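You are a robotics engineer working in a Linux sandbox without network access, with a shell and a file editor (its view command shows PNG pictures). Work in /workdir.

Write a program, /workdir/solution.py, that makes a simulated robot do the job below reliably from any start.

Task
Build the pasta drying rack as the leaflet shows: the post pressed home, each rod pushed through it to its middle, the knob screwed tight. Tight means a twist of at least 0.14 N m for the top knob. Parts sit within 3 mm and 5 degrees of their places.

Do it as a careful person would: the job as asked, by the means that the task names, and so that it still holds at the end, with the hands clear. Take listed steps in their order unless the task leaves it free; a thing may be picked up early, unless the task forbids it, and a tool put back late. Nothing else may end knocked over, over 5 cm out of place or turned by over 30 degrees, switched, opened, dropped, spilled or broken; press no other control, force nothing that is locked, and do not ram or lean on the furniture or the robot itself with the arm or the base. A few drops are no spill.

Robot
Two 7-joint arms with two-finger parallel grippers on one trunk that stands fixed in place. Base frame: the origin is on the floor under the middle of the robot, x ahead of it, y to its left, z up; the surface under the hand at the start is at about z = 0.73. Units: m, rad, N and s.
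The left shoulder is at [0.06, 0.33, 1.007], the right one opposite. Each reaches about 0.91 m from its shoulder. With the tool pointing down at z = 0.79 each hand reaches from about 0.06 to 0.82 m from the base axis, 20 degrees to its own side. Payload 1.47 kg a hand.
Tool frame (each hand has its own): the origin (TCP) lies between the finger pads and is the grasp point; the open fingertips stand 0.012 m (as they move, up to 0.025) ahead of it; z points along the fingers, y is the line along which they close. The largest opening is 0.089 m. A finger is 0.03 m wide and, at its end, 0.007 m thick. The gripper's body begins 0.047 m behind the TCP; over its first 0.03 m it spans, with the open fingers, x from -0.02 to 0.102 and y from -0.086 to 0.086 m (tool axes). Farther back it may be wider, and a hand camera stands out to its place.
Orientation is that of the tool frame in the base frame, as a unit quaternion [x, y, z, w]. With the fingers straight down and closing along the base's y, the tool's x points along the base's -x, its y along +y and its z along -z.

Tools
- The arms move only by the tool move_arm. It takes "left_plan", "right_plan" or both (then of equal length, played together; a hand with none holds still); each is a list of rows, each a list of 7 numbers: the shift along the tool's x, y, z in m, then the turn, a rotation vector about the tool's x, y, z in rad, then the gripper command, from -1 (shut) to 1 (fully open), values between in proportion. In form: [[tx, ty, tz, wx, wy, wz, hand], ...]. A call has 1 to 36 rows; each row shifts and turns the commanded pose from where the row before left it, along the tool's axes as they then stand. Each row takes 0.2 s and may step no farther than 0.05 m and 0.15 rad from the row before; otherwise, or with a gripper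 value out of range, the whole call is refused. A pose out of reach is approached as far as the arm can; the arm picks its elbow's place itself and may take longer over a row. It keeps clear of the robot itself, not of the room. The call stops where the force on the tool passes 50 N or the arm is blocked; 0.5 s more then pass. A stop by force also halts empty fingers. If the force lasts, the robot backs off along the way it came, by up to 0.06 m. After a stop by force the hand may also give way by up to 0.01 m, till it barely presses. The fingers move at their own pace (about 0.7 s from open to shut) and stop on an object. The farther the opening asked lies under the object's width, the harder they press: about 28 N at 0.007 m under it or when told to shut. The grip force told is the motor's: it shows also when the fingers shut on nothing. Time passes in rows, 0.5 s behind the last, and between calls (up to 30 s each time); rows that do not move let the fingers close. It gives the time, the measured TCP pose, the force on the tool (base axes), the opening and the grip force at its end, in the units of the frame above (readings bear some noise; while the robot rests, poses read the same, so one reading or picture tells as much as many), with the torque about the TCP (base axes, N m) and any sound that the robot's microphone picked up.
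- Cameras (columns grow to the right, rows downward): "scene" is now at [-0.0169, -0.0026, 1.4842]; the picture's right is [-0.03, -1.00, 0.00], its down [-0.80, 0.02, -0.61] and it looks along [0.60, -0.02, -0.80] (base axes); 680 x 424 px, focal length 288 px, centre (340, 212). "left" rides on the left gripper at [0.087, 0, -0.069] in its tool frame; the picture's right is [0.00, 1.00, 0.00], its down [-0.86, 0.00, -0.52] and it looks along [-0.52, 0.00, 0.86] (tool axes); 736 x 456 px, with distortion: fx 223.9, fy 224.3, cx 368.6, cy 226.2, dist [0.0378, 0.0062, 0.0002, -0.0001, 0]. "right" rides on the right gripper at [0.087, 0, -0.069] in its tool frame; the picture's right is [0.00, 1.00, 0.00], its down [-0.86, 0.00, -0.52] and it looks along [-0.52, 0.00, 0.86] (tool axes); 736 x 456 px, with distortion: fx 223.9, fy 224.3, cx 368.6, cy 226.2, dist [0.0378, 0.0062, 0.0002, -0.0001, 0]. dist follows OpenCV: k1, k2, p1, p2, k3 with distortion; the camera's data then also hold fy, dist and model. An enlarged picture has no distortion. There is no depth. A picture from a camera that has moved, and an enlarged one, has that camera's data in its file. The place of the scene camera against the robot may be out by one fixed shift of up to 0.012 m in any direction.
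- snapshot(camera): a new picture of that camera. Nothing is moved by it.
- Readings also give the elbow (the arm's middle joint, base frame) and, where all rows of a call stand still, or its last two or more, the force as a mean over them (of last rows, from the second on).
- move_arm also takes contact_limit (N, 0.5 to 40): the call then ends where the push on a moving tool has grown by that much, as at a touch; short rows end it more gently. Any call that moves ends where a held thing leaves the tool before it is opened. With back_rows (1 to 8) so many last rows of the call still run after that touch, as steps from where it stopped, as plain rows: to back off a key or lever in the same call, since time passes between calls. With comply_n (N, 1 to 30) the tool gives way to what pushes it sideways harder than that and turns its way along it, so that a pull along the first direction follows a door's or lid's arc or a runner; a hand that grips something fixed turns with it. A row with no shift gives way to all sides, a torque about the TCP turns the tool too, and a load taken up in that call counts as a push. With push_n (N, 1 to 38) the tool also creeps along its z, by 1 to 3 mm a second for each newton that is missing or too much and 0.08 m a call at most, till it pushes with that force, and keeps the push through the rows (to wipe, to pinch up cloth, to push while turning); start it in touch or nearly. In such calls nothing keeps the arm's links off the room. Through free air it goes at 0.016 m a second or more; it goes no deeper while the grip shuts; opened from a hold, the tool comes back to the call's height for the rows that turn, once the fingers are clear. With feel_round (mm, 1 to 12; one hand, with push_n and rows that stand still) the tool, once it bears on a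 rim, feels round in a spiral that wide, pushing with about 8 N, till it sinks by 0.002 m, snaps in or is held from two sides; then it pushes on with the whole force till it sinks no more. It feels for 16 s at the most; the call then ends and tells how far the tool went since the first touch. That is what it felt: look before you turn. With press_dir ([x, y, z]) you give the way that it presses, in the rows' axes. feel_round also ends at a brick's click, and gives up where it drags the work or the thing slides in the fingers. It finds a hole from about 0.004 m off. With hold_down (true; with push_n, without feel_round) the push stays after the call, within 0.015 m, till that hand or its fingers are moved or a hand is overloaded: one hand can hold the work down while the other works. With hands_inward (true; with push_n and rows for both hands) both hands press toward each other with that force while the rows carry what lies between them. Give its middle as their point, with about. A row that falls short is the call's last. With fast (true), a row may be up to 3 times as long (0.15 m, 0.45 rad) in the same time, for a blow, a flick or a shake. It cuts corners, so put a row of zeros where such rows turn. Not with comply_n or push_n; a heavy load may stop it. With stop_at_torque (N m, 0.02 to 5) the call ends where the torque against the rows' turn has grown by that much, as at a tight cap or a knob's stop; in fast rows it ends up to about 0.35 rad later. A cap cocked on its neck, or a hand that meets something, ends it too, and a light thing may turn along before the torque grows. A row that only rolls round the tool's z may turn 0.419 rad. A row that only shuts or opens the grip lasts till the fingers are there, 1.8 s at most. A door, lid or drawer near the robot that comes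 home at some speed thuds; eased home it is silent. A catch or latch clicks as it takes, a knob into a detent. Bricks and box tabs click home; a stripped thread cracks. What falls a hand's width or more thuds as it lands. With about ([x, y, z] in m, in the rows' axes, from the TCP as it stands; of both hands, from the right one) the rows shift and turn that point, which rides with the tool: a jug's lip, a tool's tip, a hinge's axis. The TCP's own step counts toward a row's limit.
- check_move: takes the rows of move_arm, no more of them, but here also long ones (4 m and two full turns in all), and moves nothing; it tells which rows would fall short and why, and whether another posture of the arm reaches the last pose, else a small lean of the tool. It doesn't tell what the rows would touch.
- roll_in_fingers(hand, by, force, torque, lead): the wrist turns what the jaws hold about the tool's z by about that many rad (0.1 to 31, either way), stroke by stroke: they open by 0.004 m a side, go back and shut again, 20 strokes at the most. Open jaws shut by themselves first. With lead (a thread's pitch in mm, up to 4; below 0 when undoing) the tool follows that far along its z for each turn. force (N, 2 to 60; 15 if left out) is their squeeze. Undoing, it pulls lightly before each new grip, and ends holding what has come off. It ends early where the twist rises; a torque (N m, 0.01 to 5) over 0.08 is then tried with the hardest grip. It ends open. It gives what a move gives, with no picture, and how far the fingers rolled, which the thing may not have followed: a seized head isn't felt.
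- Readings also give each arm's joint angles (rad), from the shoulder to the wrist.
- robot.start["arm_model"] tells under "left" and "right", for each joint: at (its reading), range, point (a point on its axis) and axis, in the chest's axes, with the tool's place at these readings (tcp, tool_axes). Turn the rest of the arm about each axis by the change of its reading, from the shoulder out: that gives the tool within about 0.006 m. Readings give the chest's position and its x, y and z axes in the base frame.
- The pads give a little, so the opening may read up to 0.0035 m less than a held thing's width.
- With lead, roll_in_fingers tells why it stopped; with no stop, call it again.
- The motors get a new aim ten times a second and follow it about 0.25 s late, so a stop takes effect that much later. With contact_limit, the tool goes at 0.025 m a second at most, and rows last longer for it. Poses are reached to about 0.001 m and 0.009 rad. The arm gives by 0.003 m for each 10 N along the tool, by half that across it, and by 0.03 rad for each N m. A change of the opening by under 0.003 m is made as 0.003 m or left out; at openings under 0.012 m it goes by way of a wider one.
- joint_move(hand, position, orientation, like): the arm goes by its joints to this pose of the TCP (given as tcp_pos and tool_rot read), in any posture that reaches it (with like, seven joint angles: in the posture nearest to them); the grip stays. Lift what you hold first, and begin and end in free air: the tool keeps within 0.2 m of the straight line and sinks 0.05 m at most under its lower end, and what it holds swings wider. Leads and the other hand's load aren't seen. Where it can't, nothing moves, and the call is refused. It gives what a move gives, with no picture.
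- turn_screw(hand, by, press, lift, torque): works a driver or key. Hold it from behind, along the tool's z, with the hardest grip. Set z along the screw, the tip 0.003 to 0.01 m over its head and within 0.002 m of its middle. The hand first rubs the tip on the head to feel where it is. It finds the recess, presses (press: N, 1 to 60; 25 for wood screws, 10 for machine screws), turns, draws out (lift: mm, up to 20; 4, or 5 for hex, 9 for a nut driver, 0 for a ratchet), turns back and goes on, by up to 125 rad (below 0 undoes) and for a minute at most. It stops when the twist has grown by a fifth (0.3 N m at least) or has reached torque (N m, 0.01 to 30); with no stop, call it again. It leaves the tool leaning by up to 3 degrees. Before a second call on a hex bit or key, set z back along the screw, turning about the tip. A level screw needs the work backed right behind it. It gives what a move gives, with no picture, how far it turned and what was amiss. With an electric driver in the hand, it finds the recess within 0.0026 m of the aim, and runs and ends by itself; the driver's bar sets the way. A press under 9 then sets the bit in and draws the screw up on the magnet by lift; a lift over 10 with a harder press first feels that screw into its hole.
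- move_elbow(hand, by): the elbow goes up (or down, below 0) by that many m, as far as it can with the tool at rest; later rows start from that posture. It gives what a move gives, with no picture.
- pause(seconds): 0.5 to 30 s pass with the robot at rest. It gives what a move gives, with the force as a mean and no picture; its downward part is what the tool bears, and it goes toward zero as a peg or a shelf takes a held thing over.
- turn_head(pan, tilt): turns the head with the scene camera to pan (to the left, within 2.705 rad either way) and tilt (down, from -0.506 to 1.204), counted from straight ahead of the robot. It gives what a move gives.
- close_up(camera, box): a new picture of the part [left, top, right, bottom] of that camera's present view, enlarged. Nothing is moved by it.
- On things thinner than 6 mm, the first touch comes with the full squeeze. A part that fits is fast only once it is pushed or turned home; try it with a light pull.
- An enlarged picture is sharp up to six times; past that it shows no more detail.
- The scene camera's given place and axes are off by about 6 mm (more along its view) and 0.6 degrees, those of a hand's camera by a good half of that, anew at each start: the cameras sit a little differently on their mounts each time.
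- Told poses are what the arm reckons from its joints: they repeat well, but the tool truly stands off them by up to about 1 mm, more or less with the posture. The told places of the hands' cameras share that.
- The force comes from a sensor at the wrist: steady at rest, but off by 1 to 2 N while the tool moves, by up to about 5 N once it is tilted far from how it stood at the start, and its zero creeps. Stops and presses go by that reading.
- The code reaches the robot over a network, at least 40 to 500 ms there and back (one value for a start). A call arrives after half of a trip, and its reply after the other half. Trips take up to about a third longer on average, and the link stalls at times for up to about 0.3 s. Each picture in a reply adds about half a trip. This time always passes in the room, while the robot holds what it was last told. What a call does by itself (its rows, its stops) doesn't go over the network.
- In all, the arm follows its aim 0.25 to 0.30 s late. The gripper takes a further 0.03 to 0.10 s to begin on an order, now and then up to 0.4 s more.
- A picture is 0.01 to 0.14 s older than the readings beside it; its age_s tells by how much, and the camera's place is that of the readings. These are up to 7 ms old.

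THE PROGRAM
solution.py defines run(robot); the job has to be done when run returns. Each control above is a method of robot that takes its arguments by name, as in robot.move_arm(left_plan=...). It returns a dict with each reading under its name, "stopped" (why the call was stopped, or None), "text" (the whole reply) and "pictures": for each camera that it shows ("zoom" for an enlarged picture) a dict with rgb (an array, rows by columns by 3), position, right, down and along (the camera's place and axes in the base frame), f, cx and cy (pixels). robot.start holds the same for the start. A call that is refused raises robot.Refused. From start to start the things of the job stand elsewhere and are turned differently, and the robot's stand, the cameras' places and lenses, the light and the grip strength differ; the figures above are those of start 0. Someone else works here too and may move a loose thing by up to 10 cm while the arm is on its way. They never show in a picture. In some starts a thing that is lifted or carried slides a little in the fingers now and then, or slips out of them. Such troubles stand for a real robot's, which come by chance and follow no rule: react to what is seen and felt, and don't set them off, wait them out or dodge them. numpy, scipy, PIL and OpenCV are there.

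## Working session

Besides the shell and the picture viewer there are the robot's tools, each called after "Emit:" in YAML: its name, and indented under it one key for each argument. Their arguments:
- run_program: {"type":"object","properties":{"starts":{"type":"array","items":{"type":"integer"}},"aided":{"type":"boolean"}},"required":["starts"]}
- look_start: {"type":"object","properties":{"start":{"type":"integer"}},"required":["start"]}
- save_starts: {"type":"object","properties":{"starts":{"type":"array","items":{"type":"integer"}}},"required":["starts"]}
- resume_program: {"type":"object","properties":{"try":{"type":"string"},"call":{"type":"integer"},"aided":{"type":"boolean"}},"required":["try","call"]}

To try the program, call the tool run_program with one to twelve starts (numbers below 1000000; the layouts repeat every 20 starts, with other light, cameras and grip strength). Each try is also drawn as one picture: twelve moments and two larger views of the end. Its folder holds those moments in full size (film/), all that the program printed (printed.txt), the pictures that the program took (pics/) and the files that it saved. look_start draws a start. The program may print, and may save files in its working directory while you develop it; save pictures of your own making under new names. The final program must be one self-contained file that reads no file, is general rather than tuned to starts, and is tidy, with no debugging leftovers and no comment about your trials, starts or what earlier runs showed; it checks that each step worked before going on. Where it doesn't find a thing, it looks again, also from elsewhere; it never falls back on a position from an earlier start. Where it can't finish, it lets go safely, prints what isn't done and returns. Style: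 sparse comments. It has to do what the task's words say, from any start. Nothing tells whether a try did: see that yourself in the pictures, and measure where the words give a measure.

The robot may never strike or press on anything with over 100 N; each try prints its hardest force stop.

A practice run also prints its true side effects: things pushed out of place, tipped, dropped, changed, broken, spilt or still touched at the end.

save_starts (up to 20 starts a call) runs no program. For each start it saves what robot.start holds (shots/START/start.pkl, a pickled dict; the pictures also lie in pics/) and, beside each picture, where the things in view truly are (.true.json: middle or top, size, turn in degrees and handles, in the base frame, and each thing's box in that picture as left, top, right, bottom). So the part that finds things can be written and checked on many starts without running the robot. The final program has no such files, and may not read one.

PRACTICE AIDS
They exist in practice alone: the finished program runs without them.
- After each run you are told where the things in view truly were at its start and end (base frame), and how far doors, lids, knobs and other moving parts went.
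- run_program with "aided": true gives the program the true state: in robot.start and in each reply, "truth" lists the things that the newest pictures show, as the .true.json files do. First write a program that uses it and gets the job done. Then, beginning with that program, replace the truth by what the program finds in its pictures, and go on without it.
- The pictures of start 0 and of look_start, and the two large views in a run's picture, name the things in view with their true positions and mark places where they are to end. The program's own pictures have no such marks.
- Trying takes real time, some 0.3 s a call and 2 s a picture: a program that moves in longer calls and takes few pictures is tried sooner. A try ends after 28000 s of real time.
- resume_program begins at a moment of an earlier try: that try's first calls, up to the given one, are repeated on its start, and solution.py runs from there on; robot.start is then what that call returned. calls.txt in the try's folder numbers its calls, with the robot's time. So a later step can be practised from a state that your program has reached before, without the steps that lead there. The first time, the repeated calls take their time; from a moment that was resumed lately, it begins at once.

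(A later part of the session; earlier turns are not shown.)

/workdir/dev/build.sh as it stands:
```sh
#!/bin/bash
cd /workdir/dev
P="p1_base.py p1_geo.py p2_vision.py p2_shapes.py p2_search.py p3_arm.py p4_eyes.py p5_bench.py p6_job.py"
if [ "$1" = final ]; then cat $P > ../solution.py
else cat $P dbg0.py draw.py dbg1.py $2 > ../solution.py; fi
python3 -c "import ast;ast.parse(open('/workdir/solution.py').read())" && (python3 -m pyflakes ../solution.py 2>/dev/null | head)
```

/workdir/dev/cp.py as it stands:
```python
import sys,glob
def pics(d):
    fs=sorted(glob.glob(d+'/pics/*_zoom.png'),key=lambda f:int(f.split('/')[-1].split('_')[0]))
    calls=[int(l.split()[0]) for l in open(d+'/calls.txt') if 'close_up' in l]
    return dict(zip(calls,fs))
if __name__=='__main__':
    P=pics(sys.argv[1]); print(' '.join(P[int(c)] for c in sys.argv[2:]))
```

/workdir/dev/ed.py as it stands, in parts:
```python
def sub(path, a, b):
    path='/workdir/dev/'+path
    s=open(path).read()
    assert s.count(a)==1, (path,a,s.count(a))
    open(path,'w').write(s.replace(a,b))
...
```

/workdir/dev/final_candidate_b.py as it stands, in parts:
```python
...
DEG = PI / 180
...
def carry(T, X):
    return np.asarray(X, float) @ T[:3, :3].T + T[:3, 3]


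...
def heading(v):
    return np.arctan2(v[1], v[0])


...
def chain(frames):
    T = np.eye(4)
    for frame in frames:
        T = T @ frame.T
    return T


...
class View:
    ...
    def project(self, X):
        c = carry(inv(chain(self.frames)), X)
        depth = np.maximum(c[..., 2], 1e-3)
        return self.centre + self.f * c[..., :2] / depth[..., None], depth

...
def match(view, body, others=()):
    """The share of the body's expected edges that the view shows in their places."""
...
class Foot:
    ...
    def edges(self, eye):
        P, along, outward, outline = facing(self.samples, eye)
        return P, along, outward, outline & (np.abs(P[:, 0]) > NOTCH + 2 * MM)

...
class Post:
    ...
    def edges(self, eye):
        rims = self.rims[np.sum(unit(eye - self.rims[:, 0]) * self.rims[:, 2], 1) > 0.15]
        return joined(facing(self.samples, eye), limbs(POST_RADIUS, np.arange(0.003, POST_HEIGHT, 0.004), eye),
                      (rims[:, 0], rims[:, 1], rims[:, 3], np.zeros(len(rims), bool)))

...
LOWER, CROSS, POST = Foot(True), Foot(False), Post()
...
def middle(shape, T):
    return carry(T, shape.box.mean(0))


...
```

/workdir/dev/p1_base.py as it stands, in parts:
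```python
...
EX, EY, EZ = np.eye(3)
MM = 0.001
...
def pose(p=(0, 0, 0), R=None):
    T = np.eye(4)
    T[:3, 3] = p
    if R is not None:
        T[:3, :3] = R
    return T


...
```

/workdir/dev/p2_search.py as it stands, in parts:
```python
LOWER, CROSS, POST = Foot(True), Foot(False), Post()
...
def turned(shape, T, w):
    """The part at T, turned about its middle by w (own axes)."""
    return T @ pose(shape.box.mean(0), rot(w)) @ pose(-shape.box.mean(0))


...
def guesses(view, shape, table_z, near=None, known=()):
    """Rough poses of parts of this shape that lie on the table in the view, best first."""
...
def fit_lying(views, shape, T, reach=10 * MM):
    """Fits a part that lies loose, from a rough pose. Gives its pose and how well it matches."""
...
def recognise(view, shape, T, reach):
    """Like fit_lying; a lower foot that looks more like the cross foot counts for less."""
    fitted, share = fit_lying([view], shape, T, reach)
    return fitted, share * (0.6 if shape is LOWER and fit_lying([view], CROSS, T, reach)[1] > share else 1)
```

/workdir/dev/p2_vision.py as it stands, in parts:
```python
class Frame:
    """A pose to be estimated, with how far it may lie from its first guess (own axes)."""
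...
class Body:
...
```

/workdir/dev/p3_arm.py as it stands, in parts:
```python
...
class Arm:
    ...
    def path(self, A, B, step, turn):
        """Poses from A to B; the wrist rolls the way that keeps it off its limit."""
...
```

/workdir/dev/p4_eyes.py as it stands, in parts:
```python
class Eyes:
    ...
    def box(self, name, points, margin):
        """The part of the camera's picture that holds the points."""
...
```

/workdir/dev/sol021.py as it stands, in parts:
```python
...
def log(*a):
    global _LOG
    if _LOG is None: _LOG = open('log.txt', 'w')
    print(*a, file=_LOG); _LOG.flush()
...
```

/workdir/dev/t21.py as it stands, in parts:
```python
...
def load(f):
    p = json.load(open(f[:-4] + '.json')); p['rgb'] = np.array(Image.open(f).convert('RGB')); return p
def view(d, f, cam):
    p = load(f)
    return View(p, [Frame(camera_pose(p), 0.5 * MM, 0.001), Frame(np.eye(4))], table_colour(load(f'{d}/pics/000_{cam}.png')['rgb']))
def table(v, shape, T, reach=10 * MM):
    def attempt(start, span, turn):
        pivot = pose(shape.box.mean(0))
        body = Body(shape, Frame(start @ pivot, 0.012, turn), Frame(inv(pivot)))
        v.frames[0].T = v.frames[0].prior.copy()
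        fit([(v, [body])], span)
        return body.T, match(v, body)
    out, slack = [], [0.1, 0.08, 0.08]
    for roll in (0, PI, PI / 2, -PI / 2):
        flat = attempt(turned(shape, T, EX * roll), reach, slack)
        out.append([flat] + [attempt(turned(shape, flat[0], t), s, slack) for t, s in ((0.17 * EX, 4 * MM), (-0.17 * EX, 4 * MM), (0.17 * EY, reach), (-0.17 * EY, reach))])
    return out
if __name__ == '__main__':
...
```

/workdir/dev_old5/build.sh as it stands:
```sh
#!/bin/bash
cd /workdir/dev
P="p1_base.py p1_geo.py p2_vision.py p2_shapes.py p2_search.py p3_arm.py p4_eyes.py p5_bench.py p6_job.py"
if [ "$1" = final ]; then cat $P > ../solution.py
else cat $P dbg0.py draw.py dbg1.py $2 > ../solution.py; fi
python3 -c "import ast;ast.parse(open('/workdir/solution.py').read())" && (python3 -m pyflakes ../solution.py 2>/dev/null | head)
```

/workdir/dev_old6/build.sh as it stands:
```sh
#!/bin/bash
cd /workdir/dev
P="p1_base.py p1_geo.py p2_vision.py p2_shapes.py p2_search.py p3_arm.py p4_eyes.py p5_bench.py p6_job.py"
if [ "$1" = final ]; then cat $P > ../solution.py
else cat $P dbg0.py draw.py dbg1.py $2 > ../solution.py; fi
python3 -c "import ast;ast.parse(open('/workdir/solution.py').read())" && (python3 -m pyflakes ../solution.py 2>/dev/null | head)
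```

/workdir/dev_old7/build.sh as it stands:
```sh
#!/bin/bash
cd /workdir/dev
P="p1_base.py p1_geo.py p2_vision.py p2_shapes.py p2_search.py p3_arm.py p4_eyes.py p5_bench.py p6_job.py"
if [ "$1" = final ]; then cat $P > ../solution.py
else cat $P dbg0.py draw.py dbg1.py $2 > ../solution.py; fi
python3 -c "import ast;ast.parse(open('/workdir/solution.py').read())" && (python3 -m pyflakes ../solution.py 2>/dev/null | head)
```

```bash
cd /workdir && rm -rf dev_old9 && mkdir dev_old9 && cp dev/p*.py dev_old9/ && python3 - <<'E'
import sys; sys.path.insert(0,'dev')
from ed import sub
sub('p2_search.py', """    def attempt(start, span, turn):
        pivot = pose(shape.box.mean(0))
        body = Body(shape, Frame(start @ pivot, 0.012, turn), Frame(inv(pivot)))""", """    def attempt(start, span, turn, shift=0.012):
        pivot = pose(shape.box.mean(0))
        body = Body(shape, Frame(start @ pivot, shift, turn), Frame(inv(pivot)))""")
sub('p2_search.py', """        flat = attempt(turned(shape, T, EX * roll), reach, slack)
        results.append(flat)
""", """        start = turned(shape, T, EX * roll)
        flat, upward = attempt(start, reach, slack), np.abs(start[2, :3])
        if flat[1] <= 0.88:  # a shadow can widen the outline, so the foot is also tried with its height held at first
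            level = attempt(start, reach, 0.08 * upward, 0.012 * (1 - upward))[0]
            flat = max(flat, attempt(level, 2 * MM, slack), key=lambda result: result[1])
        results.append(flat)
""")
E
cd dev && cat p1_base.py p1_geo.py p2_vision.py p2_shapes.py p2_search.py p3_arm.py p4_eyes.py p5_bench.py p6_job.py > ../cand2.py && cd .. && diff final_candidate_1.py cand2.py; cat > dev/t23.py <<'E'
import sys, glob
sys.path[:0] = ['/workdir', '/workdir/dev']
import cv2; cv2.setNumThreads(1)
from t21 import *
import cand2
from multiprocessing import Pool
def one(job):
    d, calls, want = job
    P = pics(d); allc = sorted(P)
    hand = calls or [c for c in allc[:25] if json.load(open(P[c][:-4] + '.json'))['position'][2] < 1.3][:2]
    p = load(P[hand[1]]); cam = 'right' if p['right'][0] > 0 or calls else 'left'
    wide, v = (view(d, P[c], cam) for c in hand)
    mid = (np.array(p['rgb'].shape[1::-1]) / 2 - [p['cx'], p['cy']]) / p['f']
    ray = np.array(p['along']) + mid[0] * np.array(p['right']) + mid[1] * np.array(p['down'])
    c = np.array(p['position']) + ray * (0.745 - p['position'][2]) / ray[2]
    T = min(guesses(wide, LOWER, 0.73, c), key=lambda T: norm(T[:2, 3] - c[:2]))
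    rs = np.random.RandomState(1); out = {}
    starts = [pose(rs.randn(3) * [0.002, 0.002, 0]) @ T for _ in range(8)]
    for name, M in (('old', S), ('new', cand2)):
        r = [M.fit_lying([v], M.LOWER, U) for U in starts]
        out[name] = ' '.join(('%.2f' % s) + ('' if R[2, 2] * want > 0.9 else '!') for R, s in r)
    return d, want, out
if __name__ == '__main__':
    jobs = [('runs/' + d, None, 1) for d in ('033_start120', '034_start128', '034_start142', '037_start160', '038_start180', '041_start208', '038_start168')] + [('runs/038_start180', (98, 99), -1)]
    with Pool(2) as pool:
        for d, want, o in pool.imap(one, jobs): print(d[5:], want, '\n   old', o['old'], '\n   new', o['new'])
E
OMP_NUM_THREADS=1 OPENBLAS_NUM_THREADS=1 timeout 560 python3 dev/t23.py
```

```text
611c611
<     def attempt(start, span, turn):
---
>     def attempt(start, span, turn, shift=0.012):
613c613
<         body = Body(shape, Frame(start @ pivot, 0.012, turn), Frame(inv(pivot)))
---
>         body = Body(shape, Frame(start @ pivot, shift, turn), Frame(inv(pivot)))
641c641,645
<         flat = attempt(turned(shape, T, EX * roll), reach, slack)
---
>         start = turned(shape, T, EX * roll)
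>         flat, upward = attempt(start, reach, slack), np.abs(start[2, :3])
>         if flat[1] <= 0.88:  # a shadow can widen the outline, so the foot is also tried with its height held at first
>             level = attempt(start, reach, 0.08 * upward, 0.012 * (1 - upward))[0]
>             flat = max(flat, attempt(level, 2 * MM, slack), key=lambda result: result[1])
033_start120 1 
   old 0.48! 0.68 0.48! 0.71 0.69 0.69 0.66 0.49! 
   new 0.48! 0.86 0.85 0.86 0.85 0.86 0.85 0.86
034_start128 1 
   old 0.63! 0.59 0.59! 0.59! 0.62! 0.59! 0.61! 0.67! 
   new 0.61! 0.60 0.65! 0.59! 0.62! 0.59! 0.60! 0.67!
034_start142 1 
   old 0.91 0.95 0.81 0.95 0.85 0.84 0.86 0.86 
   new 0.95 0.95 0.95 0.95 0.95 0.95 0.95 0.95
037_start160 1 
   old 0.77! 0.97 0.77! 0.97 0.77! 0.77! 0.97 0.97 
   new 0.77! 0.97 0.77! 0.97 0.77! 0.77! 0.97 0.97
038_start180 1 
   old 0.84 0.97 0.90 0.97 0.87 0.87 0.97 0.97 
   new 0.97 0.97 0.97 0.97 0.97 0.97 0.97 0.97
041_start208 1 
   old 0.77 0.96 0.77 0.96 0.77 0.77 0.96 0.96 
   new 0.96 0.96 0.90 0.96 0.96 0.96 0.96 0.96
038_start168 1 
   old 0.96 0.96 0.96 0.96 0.96 0.96 0.96 0.96 
   new 0.96 0.96 0.96 0.96 0.96 0.96 0.96 0.96
038_start180 -1 
   old 0.90 0.88 0.88 0.89 0.90 0.88 0.90 0.88 
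   new 0.90 0.88 0.88 0.89 0.90 0.88 0.90 0.88
```

```bash
cd /workdir && cat > dev/t24.py <<'E'
import sys, glob
sys.path[:0] = ['/workdir', '/workdir/dev']
from t21 import *
import cand2, cv2
rows = []
for d, true in (('runs/034_start128', (0.637, -0.111)), ('runs/037_start160', (0.62, -0.104))):
    P = pics(d); allc = sorted(P)
    hand = [c for c in allc[:25] if json.load(open(P[c][:-4] + '.json'))['position'][2] < 1.3][:2]
    wide, v = (view(d, P[c], 'right') for c in hand)
    T = min(guesses(wide, LOWER, 0.73, np.array([*true, 0.745])), key=lambda T: norm(T[:2, 3] - true))
    print(d, hand, 'guess', middle(LOWER, T), heading(T[:3, 0]) / DEG, 'true', true)
    for dy in (-0.008, -0.004, 0, 0.004, 0.008):
        R, s = cand2.fit_lying([v], cand2.LOWER, T @ pose(EX * dy)); print('  ', dy, middle(LOWER, R), R[:3, 2], round(s, 2))
    img = load(P[hand[1]])['rgb'].copy(); m = np.repeat((v.maps['dark'] * 255).astype(np.uint8)[..., None], 3, 2)
    for u in v.project(carry(T, LOWER.edges(carry(inv(T), chain(v.frames)[:3, 3]))[0]))[0]: cv2.circle(m, tuple(int(x) for x in u), 1, (255, 0, 0), -1)
    rows.append(np.hstack([img[:, 170:570], m[:, 170:570]])[:450])
Image.fromarray(np.hstack(rows)).resize((1280, 360)).save('m.png')
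E
python3 dev/t24.py; grep -h "recognise lower\|TROUBLE" runs/034_start128/log.txt runs/037_start160/log.txt | head -12 | cut -c1-150
```

```text
runs/034_start128 [17, 18] guess [ 0.633 -0.112  0.748] 89.99999999999999 true (0.637, -0.111)
   -0.008 [ 0.635 -0.112  0.741] [-0.009 -0.001  1.   ] 0.96
   -0.004 [ 0.635 -0.112  0.741] [-0.012 -0.001  1.   ] 0.96
   0 [ 0.635 -0.112  0.741] [-0.012 -0.001  1.   ] 0.96
   0.004 [ 0.635 -0.112  0.741] [-0.012 -0.001  1.   ] 0.96
   0.008 [ 0.635 -0.112  0.741] [-0.012 -0.001  1.   ] 0.96
runs/037_start160 [16, 17] guess [ 0.618 -0.112  0.748] 84.0 true (0.62, -0.104)
   -0.008 [ 0.618 -0.111  0.718] [ 0.003  0.139 -0.99 ] 0.78
   -0.004 [ 0.618 -0.111  0.717] [ 0.002  0.136 -0.991] 0.77
   0 [ 0.619 -0.107  0.73 ] [-0.005 -0.001  1.   ] 0.97
   0.004 [ 0.619 -0.107  0.73 ] [-0.005 -0.001  1.   ] 0.97
   0.008 [ 0.619 -0.106  0.731] [-0.004 -0.003  1.   ] 0.88
  recognise lower foot far [ 0.482  -0.4964  0.7553] axis [-0.   -0.03  1.  ] share 0.46
  recognise lower foot far [ 0.6261 -0.1173  0.7514] axis [0.01 0.02 1.  ] share 0.92
  recognise lower foot far [ 0.4819 -0.4964  0.7554] axis [-0.   -0.03  1.  ] share 0.48
  recognise lower foot far [ 0.6309 -0.1184  0.7462] axis [-0.    0.02  1.  ] share 0.88
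  recognise lower foot hand [ 0.6345 -0.1124  0.7414] axis [-0.01 -0.    1.  ] share 0.96
  recognise lower foot far [ 0.6163 -0.113   0.7391] axis [ 0.01 -0.    1.  ] share 0.93
  recognise lower foot far [ 0.6402 -0.4813  0.7388] axis [-0.   -0.1   0.99] share 0.48
  recognise lower foot far [ 0.6163 -0.113   0.7393] axis [ 0.01 -0.    1.  ] share 0.93
  recognise lower foot far [ 0.6386 -0.4801  0.7408] axis [-0.  -0.1  1. ] share 0.49
  recognise lower foot hand [ 0.6189 -0.1065  0.7298] axis [-0. -0.  1.] share 0.97
  TROUBLE in travel the right hand found no way
  TROUBLE in travel the right hand found no way
```

View /workdir/m.png

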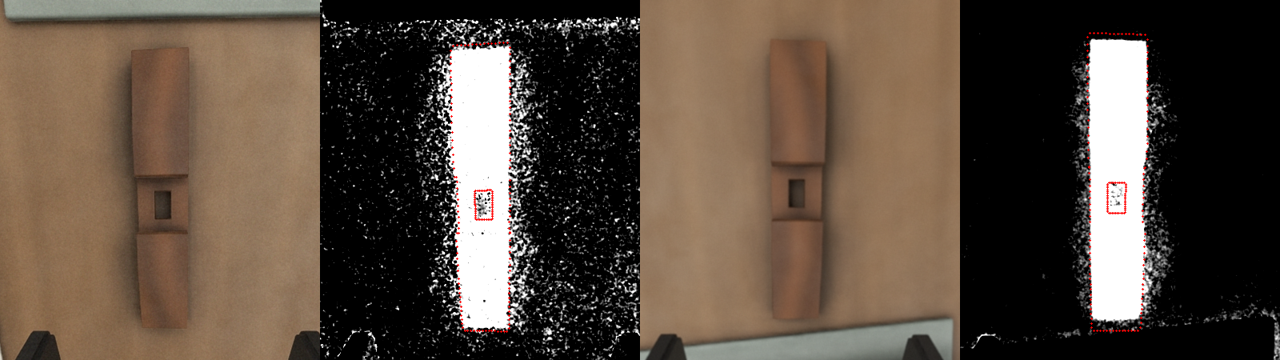

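```bash
cd /workdir && python3 - <<'E'
import sys; sys.path.insert(0,'dev')
from ed import sub
sub('p2_search.py', """        if flat[1] <= 0.88:  # a shadow can widen the outline, so the foot is also tried with its height held at first
            level = attempt(start, reach, 0.08 * upward, 0.012 * (1 - upward))[0]
            flat = max(flat, attempt(level, 2 * MM, slack), key=lambda result: result[1])
""", """        if flat[1] <= 0.88:  # a shadow can widen the outline, and the ends can lie beyond the reach
            level = attempt(start, reach, 0.08 * upward, 0.012 * (1 - upward))[0]
            flat = max(flat, attempt(level, 2 * MM, slack), attempt(start, 1.7 * reach, slack), key=lambda result: result[1])
""")
E
cd dev && cat p1_base.py p1_geo.py p2_vision.py p2_shapes.py p2_search.py p3_arm.py p4_eyes.py p5_bench.py p6_job.py > ../cand2.py && cd .. && cat > dev/t25.py <<'E'
import sys, glob, time
sys.path[:0] = ['/workdir', '/workdir/dev']
import cv2; cv2.setNumThreads(1)
from t21 import *
import cand2
from multiprocessing import Pool
def one(job):
    d, calls, want = job
    P = pics(d); allc = sorted(P)
    hand = calls or [c for c in allc[:25] if json.load(open(P[c][:-4] + '.json'))['position'][2] < 1.3][:2]
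    p = load(P[hand[1]])
    mid = (np.array(p['rgb'].shape[1::-1]) / 2 - [p['cx'], p['cy']]) / p['f']
    ray = np.array(p['along']) + mid[0] * np.array(p['right']) + mid[1] * np.array(p['down'])
    c = np.array(p['position']) + ray * (0.745 - p['position'][2]) / ray[2]
    cam = 'left' if c[1] > 0.03 else 'right'
    wide, v = (view(d, P[k], cam) for k in hand)
    T = min(guesses(wide, LOWER, 0.73, c), key=lambda T: norm(T[:2, 3] - c[:2]))
    out = {}
    starts = [T @ pose(s) for s in ((0, 0, 0), (0.005, 0.001, 0), (-0.005, -0.001, 0))]
    for name, M in (('old', S), ('new', cand2)):
        out[name] = [(s, R[2, 2] * want > 0.9) for R, s in (M.recognise(v, M.LOWER, U, 10 * MM) for U in starts)]
    return d, want, out
if __name__ == '__main__':
    jobs = [(d, None, 1) for r in ('033', '034', '035', '037', '038', '039', '041', '042') for d in sorted(glob.glob(f'runs/{r}_*'))] + [('runs/038_start180', (98, 99), -1)]
    tot = {'old': [], 'new': []}
    with Pool(2) as pool:
        for d, want, o in pool.imap(one, jobs):
            for k in tot: tot[k] += o[k]
            if any(s < 0.8 or not ok for k in o for s, ok in o[k]):
                print(d[5:], want, *(k + ' ' + ' '.join('%.2f%s' % (s, '' if ok else '!') for s, ok in o[k]) for k in o), sep='  ', flush=True)
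    for k, r in tot.items(): print(k, len(r), 'wrong side accepted', sum(s > 0.6 and not ok for s, ok in r), 'not found', sum(s <= 0.6 for s, ok in r))
E
OMP_NUM_THREADS=1 OPENBLAS_NUM_THREADS=1 timeout 570 python3 dev/t25.py
```

```text
034_start141  1  old 0.19! 0.19! 0.19!  new 0.19! 0.19! 0.19!
037_start160  1  old 0.97 0.97 0.77!  new 0.97 0.97 0.97
old 240 wrong side accepted 1 not found 3
new 240 wrong side accepted 0 not found 3
```

```bash
cd /workdir && cat > dev/t26.py <<'E'
import sys, glob, re
sys.path[:0] = ['/workdir', '/workdir/dev']
import cv2; cv2.setNumThreads(1)
from t21 import *
import cand2
from multiprocessing import Pool
def jobs():
    for r in ('033', '034', '037', '041'):
        for d in sorted(glob.glob(f'runs/{r}_*')):
            seen = []
            for l in open(d + '/log.txt'):
                m = re.match(r'#(\d+) pic\d+ (\w+)', l)
                if m: seen.append((int(m[1]), m[2]))
                m = re.match(r'\s+recognise cross foot (hand|far) \[(.*?)\] axis \[(.*?)\] share (\S+)', l)
                if m and float(m[4]) > 0.6 and m[1] == 'hand':
                    yield d, seen[-2:], np.array(m[2].split(), float), np.array(m[3].split(), float); break
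def one(job):
    d, seen, c, up = job
    P = pics(d)
    wide, v = (view(d, P[k], cam) for k, cam in seen)
    T = min(guesses(wide, CROSS, 0.73, c), key=lambda T: norm(T[:2, 3] - c[:2]))
    starts = [T @ pose(s) for s in ((0, 0, 0), (0.005, 0.001, 0), (-0.005, -0.001, 0))]
    return d, {name: [(s, R[:3, 2] @ up > 0.99) for R, s in (M.recognise(v, M.CROSS, U, 10 * MM) for U in starts)] for name, M in (('old', S), ('new', cand2))}
if __name__ == '__main__':
    tot = {'old': [], 'new': []}
    with Pool(2) as pool:
        for d, o in pool.imap(one, list(jobs())):
            for k in tot: tot[k] += o[k]
            if any(s < 0.8 or not ok for k in o for s, ok in o[k]):
                print(d[5:], *(k + ' ' + ' '.join('%.2f%s' % (s, '' if ok else '!') for s, ok in o[k]) for k in o), sep='  ', flush=True)
    for k, r in tot.items(): print(k, len(r), 'wrong pose accepted', sum(s > 0.6 and not ok for s, ok in r), 'not found', sum(s <= 0.6 for s, ok in r), 'mean', np.mean([s for s, _ in r]).round(3))
E
OMP_NUM_THREADS=1 OPENBLAS_NUM_THREADS=1 timeout 570 python3 dev/t26.py
```

```text
old 126 wrong pose accepted 0 not found 0 mean 0.946
new 126 wrong pose accepted 0 not found 0 mean 0.945
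```

```bash
cd /workdir && dev/build.sh final && cmp solution.py cand2.py && cp solution.py final_candidate_2.py && diff final_candidate_1.py solution.py
```

```text
611c611
<     def attempt(start, span, turn):
---
>     def attempt(start, span, turn, shift=0.012):
613c613
<         body = Body(shape, Frame(start @ pivot, 0.012, turn), Frame(inv(pivot)))
---
>         body = Body(shape, Frame(start @ pivot, shift, turn), Frame(inv(pivot)))
641c641,645
<         flat = attempt(turned(shape, T, EX * roll), reach, slack)
---
>         start = turned(shape, T, EX * roll)
>         flat, upward = attempt(start, reach, slack), np.abs(start[2, :3])
>         if flat[1] <= 0.88:  # a shadow can widen the outline, and the ends can lie beyond the reach
>             level = attempt(start, reach, 0.08 * upward, 0.012 * (1 - upward))[0]
>             flat = max(flat, attempt(level, 2 * MM, slack), attempt(start, 1.7 * reach, slack), key=lambda result: result[1])
```

Emit:
run_program:
  starts: [240,248,260,244,253,256,257,259,262,267]

```text
start 240: the program ran to its end; ended at 1698 s after 863 calls; force stops 0; side effects: none; picture: runs/043_start240/film.png
truly, at the start (base frame, m): lower rack foot middle [0.62, -0.104, 0.745], turned -96.0 degrees; notched cross foot middle [0.637, -0.468, 0.751], turned 111.0 degrees; drying rod middle [0.59, 0.364, 0.754], turned 0.0 degrees; drying rod middle [0.59, 0.334, 0.754], turned 0.0 degrees; drying rod middle [0.59, 0.304, 0.754], turned 0.0 degrees; drying rod middle [0.59, 0.274, 0.754], turned 0.0 degrees; drying rod middle [0.59, 0.244, 0.754], turned 0.0 degrees; drying rod middle [0.59, 0.214, 0.754], turned 0.0 degrees; drying rod middle [0.59, 0.186, 0.754], turned 0.0 degrees; drying rod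 middle [0.59, 0.154, 0.754], turned 0.0 degrees; drying rod middle [0.59, 0.124, 0.754], turned 0.0 degrees; drilled post middle [0.608, -0.307, 0.762], turned -90.0 degrees; top knob middle [0.426, -0.388, 0.75], turned 50.0 degrees; rod board middle [0.59, 0.245, 0.741], turned -90.0 degrees; post board middle [0.605, -0.345, 0.744], turned -90.0 degrees
truly, at the end (base frame, m): lower rack foot middle [0.555, -0.063, 0.745], turned 15.0 degrees; notched cross foot middle [0.555, -0.064, 0.745], turned 15.0 degrees; drying rod middle [0.555, -0.062, 1.038], turned 97.0 degrees; drying rod middle [0.555, -0.064, 0.999], turned 56.0 degrees; drying rod middle [0.555, -0.063, 1.018], turned 76.0 degrees; drying rod middle [0.555, -0.063, 0.979], turned 36.0 degrees; drying rod middle [0.554, -0.064, 0.96], turned 16.0 degrees; drying rod middle [0.555, -0.063, 0.94], turned -4.0 degrees; drying rod middle [0.555, -0.063, 0.921], turned -24.0 degrees; drying rod middle [0.555, -0.063, 0.901], turned -44.0 degrees; drying rod middle [0.555, -0.063, 0.882], turned -64.0 degrees; drilled post middle [0.555, -0.063, 0.903], turned -165.0 degrees; top knob middle [0.555, -0.063, 1.076], turned 5.0 degrees; post board middle [0.605, -0.345, 0.744], turned -90.0 degrees; rod board middle [0.59, 0.245, 0.741], turned -90.0 degrees
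rod 2: the left hand fell short by 0.006 m (stopped in row 2 (left hand): the force on the tool changed by as much as was asked; the commanded pose now lies on the row's line, as far along as the tool got)
rod 7: the rod has slipped
the rack is built

start 248: the program ran to its end; ended at 1455 s after 745 calls; force stops 0; side effects: none; picture: runs/043_start248/film.png
truly, at the start (base frame, m): lower rack foot middle [0.637, -0.111, 0.745], turned -90.0 degrees; notched cross foot middle [0.489, -0.484, 0.751], turned 3.0 degrees; drying rod middle [0.59, 0.364, 0.754], turned 0.0 degrees; drying rod middle [0.59, 0.334, 0.754], turned 0.0 degrees; drying rod middle [0.59, 0.304, 0.754], turned 0.0 degrees; drying rod middle [0.59, 0.274, 0.754], turned 0.0 degrees; drying rod middle [0.59, 0.244, 0.754], turned 0.0 degrees; drying rod middle [0.59, 0.214, 0.754], turned 0.0 degrees; drying rod middle [0.59, 0.186, 0.754], turned 0.0 degrees; drying rod middle [0.59, 0.154, 0.754], turned 0.0 degrees; drying rod middle [0.59, 0.124, 0.754], turned 0.0 degrees; drilled post middle [0.597, -0.318, 0.762], turned -92.0 degrees; top knob middle [0.45, -0.255, 0.753], turned -104.0 degrees; rod board middle [0.59, 0.245, 0.741], turned -90.0 degrees
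truly, at the end (base frame, m): lower rack foot middle [0.556, -0.064, 0.745], turned -166.0 degrees; notched cross foot middle [0.556, -0.064, 0.745], turned 13.0 degrees; drying rod middle [0.556, -0.064, 1.038], turned 95.0 degrees; drying rod middle [0.556, -0.063, 1.018], turned 77.0 degrees; drying rod middle [0.556, -0.064, 0.999], turned 57.0 degrees; drying rod middle [0.556, -0.064, 0.979], turned 37.0 degrees; drying rod middle [0.555, -0.064, 0.96], turned 17.0 degrees; drying rod middle [0.556, -0.063, 0.94], turned -3.0 degrees; drying rod middle [0.556, -0.063, 0.921], turned -24.0 degrees; drying rod middle [0.556, -0.063, 0.901], turned -43.0 degrees; drying rod middle [0.556, -0.062, 0.882], turned -63.0 degrees; drilled post middle [0.556, -0.064, 0.903], turned -165.0 degrees; top knob middle [0.556, -0.064, 1.076], turned -150.0 degrees; post board middle [0.592, -0.356, 0.744], turned -92.0 degrees; rod board middle [0.59, 0.245, 0.741], turned -90.0 degrees
the rack is built

start 260: the program ran to its end; ended at 1292 s after 795 calls; force stops 0; side effects: none; picture: runs/043_start260/film.png
truly, at the start (base frame, m): lower rack foot middle [0.62, -0.104, 0.745], turned -96.0 degrees; notched cross foot middle [0.637, -0.468, 0.751], turned 111.0 degrees; drying rod middle [0.59, 0.364, 0.754], turned 0.0 degrees; drying rod middle [0.59, 0.334, 0.754], turned 0.0 degrees; drying rod middle [0.59, 0.304, 0.754], turned 0.0 degrees; drying rod middle [0.59, 0.274, 0.754], turned 0.0 degrees; drying rod middle [0.59, 0.244, 0.754], turned 0.0 degrees; drying rod middle [0.59, 0.214, 0.754], turned 0.0 degrees; drying rod middle [0.59, 0.186, 0.754], turned 0.0 degrees; drying rod middle [0.59, 0.154, 0.754], turned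 0.0 degrees; drying rod middle [0.59, 0.124, 0.754], turned 0.0 degrees; drilled post middle [0.608, -0.307, 0.762], turned -90.0 degrees; top knob middle [0.426, -0.388, 0.75], turned 50.0 degrees; rod board middle [0.59, 0.245, 0.741], turned -90.0 degrees; post board middle [0.605, -0.345, 0.744], turned -90.0 degrees
truly, at the end (base frame, m): lower rack foot middle [0.542, -0.074, 0.745], turned -144.0 degrees; notched cross foot middle [0.542, -0.074, 0.745], turned 37.0 degrees; drying rod middle [0.591, 0.364, 0.754], turned 1.0 degrees; drying rod middle [0.154, -0.153, 0.052], turned 74.0 degrees; drying rod middle [0.542, -0.074, 0.979], turned 56.0 degrees; drying rod middle [0.542, -0.075, 0.999], turned 76.0 degrees; drying rod middle [0.541, -0.074, 0.96], turned 35.0 degrees; drying rod middle [0.541, -0.074, 0.94], turned 15.0 degrees; drying rod middle [0.542, -0.074, 0.921], turned -3.0 degrees; drying rod middle [0.541, -0.074, 0.901], turned -24.0 degrees; drying rod middle [0.542, -0.074, 0.882], turned -42.0 degrees; drilled post middle [0.542, -0.074, 0.903], turned -144.0 degrees; top knob middle [0.426, -0.388, 0.75], turned 50.0 degrees; post board middle [0.605, -0.345, 0.744], turned -90.0 degrees; rod board middle [0.59, 0.244, 0.741], turned -90.0 degrees
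rod 6: the rod has slipped
rod 8: the rod is not where it was left
rod 8: the rod is not where it was left
rod 8: the rod is not where it was left
rod 8: the rod is not where it was left
rod 8: the rod is not where it was left
rod 8: the rod is not where it was left
rod 8: the rod has slipped
not done: rod 8, rod 9, check the rods, check the post, screw the knob tight, look the rack over

start 244: the program ran to its end; ended at 1417 s after 676 calls; force stops 0; side effects: none; picture: runs/043_start244/film.png
truly, at the start (base frame, m): lower rack foot middle [0.623, -0.139, 0.745], turned -95.0 degrees; notched cross foot middle [0.702, -0.554, 0.752], turned 82.0 degrees; drying rod middle [0.59, 0.264, 0.754], turned 0.0 degrees; drying rod middle [0.59, 0.234, 0.754], turned 0.0 degrees; drying rod middle [0.59, 0.204, 0.754], turned 0.0 degrees; drying rod middle [0.59, 0.174, 0.754], turned 0.0 degrees; drying rod middle [0.59, 0.144, 0.754], turned 0.0 degrees; drying rod middle [0.59, 0.114, 0.754], turned 0.0 degrees; drying rod middle [0.59, 0.086, 0.754], turned 0.0 degrees; drying rod middle [0.59, 0.054, 0.754], turned 0.0 degrees; drying rod middle [0.59, 0.024, 0.754], turned 0.0 degrees; drilled post middle [0.608, -0.407, 0.762], turned -90.0 degrees; top knob middle [0.433, -0.576, 0.745], turned -77.0 degrees; rod board middle [0.59, 0.145, 0.741], turned -90.0 degrees; post board middle [0.605, -0.445, 0.744], turned -90.0 degrees
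truly, at the end (base frame, m): lower rack foot middle [0.548, -0.166, 0.745], turned 14.0 degrees; notched cross foot middle [0.548, -0.166, 0.745], turned 14.0 degrees; drying rod middle [0.548, -0.166, 1.038], turned 96.0 degrees; drying rod middle [0.548, -0.166, 1.018], turned 75.0 degrees; drying rod middle [0.547, -0.166, 0.999], turned 55.0 degrees; drying rod middle [0.548, -0.166, 0.979], turned 35.0 degrees; drying rod middle [0.547, -0.166, 0.96], turned 15.0 degrees; drying rod middle [0.548, -0.165, 0.94], turned -5.0 degrees; drying rod middle [0.548, -0.165, 0.921], turned -25.0 degrees; drying rod middle [0.548, -0.165, 0.901], turned -45.0 degrees; drying rod middle [0.548, -0.166, 0.882], turned -65.0 degrees; drilled post middle [0.548, -0.166, 0.903], turned -166.0 degrees; top knob middle [0.548, -0.166, 1.076], turned -77.0 degrees; post board middle [0.602, -0.448, 0.744], turned -89.0 degrees
the rack is built

start 253: the program ran to its end; ended at 1266 s after 775 calls; force stops 0; side effects: none; picture: runs/043_start253/film.png
truly, at the start (base frame, m): lower rack foot middle [0.693, -0.042, 0.745], turned -89.0 degrees; notched cross foot middle [0.708, -0.476, 0.751], turned -73.0 degrees; drying rod middle [0.64, 0.364, 0.754], turned 0.0 degrees; drying rod middle [0.64, 0.334, 0.754], turned 0.0 degrees; drying rod middle [0.64, 0.304, 0.754], turned 0.0 degrees; drying rod middle [0.64, 0.274, 0.754], turned 0.0 degrees; drying rod middle [0.64, 0.244, 0.754], turned 0.0 degrees; drying rod middle [0.64, 0.214, 0.754], turned 0.0 degrees; drying rod middle [0.64, 0.186, 0.754], turned 0.0 degrees; drying rod middle [0.64, 0.154, 0.754], turned 0.0 degrees; drying rod middle [0.64, 0.124, 0.754], turned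 0.0 degrees; drilled post middle [0.647, -0.315, 0.762], turned -91.0 degrees; top knob middle [0.492, -0.441, 0.753], turned 142.0 degrees; rod board middle [0.64, 0.245, 0.741], turned -90.0 degrees; post board middle [0.643, -0.353, 0.744], turned -91.0 degrees
truly, at the end (base frame, m): lower rack foot middle [0.575, -0.053, 0.745], turned -165.0 degrees; notched cross foot middle [0.575, -0.053, 0.745], turned -166.0 degrees; drying rod middle [0.575, -0.054, 1.038], turned 95.0 degrees; drying rod middle [0.574, -0.053, 1.018], turned 75.0 degrees; drying rod middle [0.575, -0.053, 0.999], turned 56.0 degrees; drying rod middle [0.574, -0.053, 0.979], turned 36.0 degrees; drying rod middle [0.574, -0.053, 0.96], turned 16.0 degrees; drying rod middle [0.574, -0.053, 0.94], turned -4.0 degrees; drying rod middle [0.574, -0.052, 0.921], turned -24.0 degrees; drying rod middle [0.574, -0.052, 0.901], turned -44.0 degrees; drying rod middle [0.575, -0.052, 0.882], turned -64.0 degrees; drilled post middle [0.575, -0.053, 0.903], turned -165.0 degrees; top knob middle [0.575, -0.053, 1.076], turned 121.0 degrees; post board middle [0.643, -0.353, 0.744], turned -91.0 degrees
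the rack is built

start 256: the program ran to its end; ended at 1401 s after 670 calls; force stops 0; side effects: none; picture: runs/043_start256/film.png
truly, at the start (base frame, m): lower rack foot middle [0.667, -0.165, 0.745], turned -95.0 degrees; notched cross foot middle [0.584, -0.5, 0.753], turned 107.0 degrees; drying rod middle [0.64, 0.264, 0.754], turned 0.0 degrees; drying rod middle [0.64, 0.234, 0.754], turned 0.0 degrees; drying rod middle [0.64, 0.204, 0.754], turned 0.0 degrees; drying rod middle [0.64, 0.174, 0.754], turned 0.0 degrees; drying rod middle [0.64, 0.144, 0.754], turned 0.0 degrees; drying rod middle [0.64, 0.114, 0.754], turned 0.0 degrees; drying rod middle [0.64, 0.086, 0.754], turned 0.0 degrees; drying rod middle [0.64, 0.054, 0.754], turned 0.0 degrees; drying rod middle [0.64, 0.024, 0.754], turned 0.0 degrees; drilled post middle [0.658, -0.407, 0.762], turned -90.0 degrees; top knob middle [0.488, -0.353, 0.753], turned -12.0 degrees; rod board middle [0.64, 0.145, 0.741], turned -90.0 degrees
truly, at the end (base frame, m): lower rack foot middle [0.601, -0.158, 0.745], turned 13.0 degrees; notched cross foot middle [0.601, -0.158, 0.745], turned 14.0 degrees; drying rod middle [0.601, -0.16, 1.038], turned 95.0 degrees; drying rod middle [0.601, -0.158, 1.018], turned 73.0 degrees; drying rod middle [0.601, -0.158, 0.999], turned 53.0 degrees; drying rod middle [0.601, -0.158, 0.979], turned 34.0 degrees; drying rod middle [0.6, -0.158, 0.96], turned 13.0 degrees; drying rod middle [0.6, -0.158, 0.94], turned -7.0 degrees; drying rod middle [0.6, -0.158, 0.921], turned -26.0 degrees; drying rod middle [0.601, -0.158, 0.901], turned -46.0 degrees; drying rod middle [0.601, -0.158, 0.882], turned -66.0 degrees;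 drilled post middle [0.601, -0.158, 0.903], turned -167.0 degrees; top knob middle [0.601, -0.158, 1.076], turned -41.0 degrees; post board middle [0.654, -0.445, 0.744], turned -90.0 degrees
the rack is built

start 257: the program ran to its end; ended at 1210 s after 692 calls; force stops 0; side effects: none; picture: runs/043_start257/film.png
truly, at the start (base frame, m): lower rack foot middle [0.56, -0.045, 0.745], turned -101.0 degrees; notched cross foot middle [0.595, -0.4, 0.753], turned -90.0 degrees; drying rod middle [0.54, 0.364, 0.754], turned 0.0 degrees; drying rod middle [0.54, 0.334, 0.754], turned 0.0 degrees; drying rod middle [0.54, 0.304, 0.754], turned 0.0 degrees; drying rod middle [0.54, 0.274, 0.754], turned 0.0 degrees; drying rod middle [0.54, 0.244, 0.754], turned 0.0 degrees; drying rod middle [0.54, 0.214, 0.754], turned 0.0 degrees; drying rod middle [0.54, 0.186, 0.754], turned 0.0 degrees; drying rod middle [0.54, 0.154, 0.754], turned 0.0 degrees; drying rod middle [0.54, 0.124, 0.754], turned 0.0 degrees; drilled post middle [0.558, -0.307, 0.762], turned -90.0 degrees; top knob middle [0.488, -0.483, 0.745], turned 154.0 degrees; rod board middle [0.54, 0.245, 0.741], turned -90.0 degrees; post board middle [0.555, -0.345, 0.744], turned -90.0 degrees
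truly, at the end (base frame, m): lower rack foot middle [0.501, -0.048, 0.745], turned 13.0 degrees; notched cross foot middle [0.501, -0.048, 0.745], turned -166.0 degrees; drying rod middle [0.501, -0.047, 1.038], turned 95.0 degrees; drying rod middle [0.501, -0.047, 1.018], turned 74.0 degrees; drying rod middle [0.501, -0.047, 0.999], turned 54.0 degrees; drying rod middle [0.501, -0.047, 0.979], turned 34.0 degrees; drying rod middle [0.501, -0.048, 0.96], turned 14.0 degrees; drying rod middle [0.501, -0.048, 0.94], turned -6.0 degrees; drying rod middle [0.501, -0.048, 0.921], turned -26.0 degrees; drying rod middle [0.5, -0.048, 0.901], turned -46.0 degrees; drying rod middle [0.501, -0.048, 0.882], turned -66.0 degrees; drilled post middle [0.501, -0.048, 0.903], turned -167.0 degrees; top knob middle [0.501, -0.048, 1.076], turned 137.0 degrees; post board middle [0.555, -0.345, 0.744], turned -90.0 degrees; rod board middle [0.54, 0.245, 0.741], turned -90.0 degrees
the rack is built

start 259: the program ran to its end; ended at 1192 s after 714 calls; force stops 0; side effects: none; picture: runs/043_start259/film.png
truly, at the start (base frame, m): lower rack foot middle [0.616, -0.032, 0.745], turned 97.0 degrees; notched cross foot middle [0.643, -0.417, 0.751], turned -130.0 degrees; drying rod middle [0.59, 0.414, 0.754], turned 0.0 degrees; drying rod middle [0.59, 0.384, 0.754], turned 0.0 degrees; drying rod middle [0.59, 0.354, 0.754], turned 0.0 degrees; drying rod middle [0.59, 0.324, 0.754], turned 0.0 degrees; drying rod middle [0.59, 0.294, 0.754], turned 0.0 degrees; drying rod middle [0.59, 0.264, 0.754], turned 0.0 degrees; drying rod middle [0.59, 0.236, 0.754], turned 0.0 degrees; drying rod middle [0.59, 0.204, 0.754], turned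 0.0 degrees; drying rod middle [0.59, 0.174, 0.754], turned 0.0 degrees; drilled post middle [0.608, -0.257, 0.762], turned -90.0 degrees; top knob middle [0.426, -0.394, 0.75], turned -135.0 degrees; rod board middle [0.59, 0.295, 0.741], turned -90.0 degrees
truly, at the end (base frame, m): lower rack foot middle [0.555, 0.002, 0.745], turned 15.0 degrees; notched cross foot middle [0.556, 0.003, 0.745], turned -165.0 degrees; drying rod middle [0.555, 0.001, 1.038], turned 97.0 degrees; drying rod middle [0.555, 0.001, 1.018], turned 75.0 degrees; drying rod middle [0.555, 0.002, 0.999], turned 55.0 degrees; drying rod middle [0.555, 0.002, 0.979], turned 35.0 degrees; drying rod middle [0.556, 0.003, 0.96], turned 15.0 degrees; drying rod middle [0.554, 0.003, 0.94], turned -5.0 degrees; drying rod middle [0.555, 0.003, 0.921], turned -25.0 degrees; drying rod middle [0.556, 0.002, 0.901], turned -45.0 degrees; drying rod middle [0.555, 0.002, 0.882], turned -65.0 degrees; drilled post middle [0.555, 0.002, 0.903], turned -165.0 degrees; top knob middle [0.555, 0.002, 1.076], turned -173.0 degrees; rod board middle [0.59, 0.294, 0.741], turned -90.0 degrees; post board middle [0.605, -0.295, 0.744], turned -90.0 degrees
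the rack is built

start 262: the program ran to its end; ended at 1187 s after 681 calls; force stops 0; side effects: none; picture: runs/043_start262/film.png
truly, at the start (base frame, m): lower rack foot middle [0.663, -0.123, 0.745], turned -86.0 degrees; notched cross foot middle [0.614, -0.532, 0.751], turned -7.0 degrees; drying rod middle [0.64, 0.314, 0.754], turned 0.0 degrees; drying rod middle [0.64, 0.284, 0.754], turned 0.0 degrees; drying rod middle [0.64, 0.254, 0.754], turned 0.0 degrees; drying rod middle [0.64, 0.224, 0.754], turned 0.0 degrees; drying rod middle [0.64, 0.194, 0.754], turned 0.0 degrees; drying rod middle [0.64, 0.164, 0.754], turned 0.0 degrees; drying rod middle [0.64, 0.136, 0.754], turned 0.0 degrees; drying rod middle [0.64, 0.104, 0.754], turned 0.0 degrees; drying rod middle [0.64, 0.074, 0.754], turned 0.0 degrees; drilled post middle [0.658, -0.357, 0.762], turned -90.0 degrees; top knob middle [0.489, -0.472, 0.753], turned 137.0 degrees; rod board middle [0.64, 0.195, 0.741], turned -90.0 degrees; post board middle [0.655, -0.395, 0.744], turned -90.0 degrees
truly, at the end (base frame, m): lower rack foot middle [0.604, -0.105, 0.745], turned -167.0 degrees; notched cross foot middle [0.604, -0.105, 0.745], turned 14.0 degrees; drying rod middle [0.604, -0.105, 1.038], turned 95.0 degrees; drying rod middle [0.604, -0.107, 1.018], turned 73.0 degrees; drying rod middle [0.605, -0.105, 0.999], turned 53.0 degrees; drying rod middle [0.604, -0.106, 0.979], turned 33.0 degrees; drying rod middle [0.604, -0.105, 0.96], turned 14.0 degrees; drying rod middle [0.604, -0.105, 0.94], turned -7.0 degrees; drying rod middle [0.605, -0.105, 0.921], turned -27.0 degrees; drying rod middle [0.604, -0.105, 0.901], turned -47.0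 degrees; drying rod middle [0.604, -0.106, 0.882], turned -66.0 degrees; drilled post middle [0.604, -0.105, 0.903], turned -166.0 degrees; top knob middle [0.604, -0.105, 1.076], turned 119.0 degrees; post board middle [0.655, -0.395, 0.744], turned -90.0 degrees
the rack is built

start 267: the program ran to its end; ended at 1468 s after 685 calls; force stops 0; side effects: none; picture: runs/043_start267/film.png
truly, at the start (base frame, m): lower rack foot middle [0.52, -0.096, 0.745], turned -89.0 degrees; notched cross foot middle [0.516, -0.421, 0.753], turned -90.0 degrees; drying rod middle [0.49, 0.364, 0.754], turned 0.0 degrees; drying rod middle [0.49, 0.334, 0.754], turned 0.0 degrees; drying rod middle [0.49, 0.304, 0.754], turned 0.0 degrees; drying rod middle [0.49, 0.274, 0.754], turned 0.0 degrees; drying rod middle [0.49, 0.244, 0.754], turned 0.0 degrees; drying rod middle [0.49, 0.214, 0.754], turned 0.0 degrees; drying rod middle [0.49, 0.186, 0.754], turned 0.0 degrees; drying rod middle [0.49, 0.154, 0.754], turned 0.0 degrees; drying rod middle [0.49, 0.124, 0.754], turned 0.0 degrees; drilled post middle [0.479, -0.328, 0.762], turned -90.0 degrees; top knob middle [0.349, -0.452, 0.753], turned -105.0 degrees; rod board middle [0.49, 0.245, 0.741], turned -90.0 degrees; post board middle [0.476, -0.366, 0.744], turned -90.0 degrees; pasta rack leaflet middle [0.854, -0.044, 0.863], turned -91.0 degrees
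truly, at the end (base frame, m): lower rack foot middle [0.48, -0.074, 0.745], turned -168.0 degrees; notched cross foot middle [0.48, -0.074, 0.745], turned -167.0 degrees; drying rod middle [0.48, -0.073, 1.038], turned 94.0 degrees; drying rod middle [0.48, -0.075, 1.018], turned 73.0 degrees; drying rod middle [0.48, -0.074, 0.999], turned 54.0 degrees; drying rod middle [0.48, -0.074, 0.979], turned 32.0 degrees; drying rod middle [0.48, -0.074, 0.96], turned 12.0 degrees; drying rod middle [0.479, -0.074, 0.94], turned -8.0 degrees; drying rod middle [0.479, -0.074, 0.921], turned -28.0 degrees; drying rod middle [0.479, -0.073, 0.901], turned -48.0 degrees; drying rod middle [0.48, -0.074, 0.882], turned -68.0 degrees; drilled post middle [0.48, -0.074, 0.903], turned -168.0 degrees; top knob middle [0.48, -0.074, 1.076], turned -119.0 degrees; post board middle [0.476, -0.367, 0.744], turned -90.0 degrees; rod board middle [0.49, 0.244, 0.741], turned -90.0 degrees
the rack is built
```

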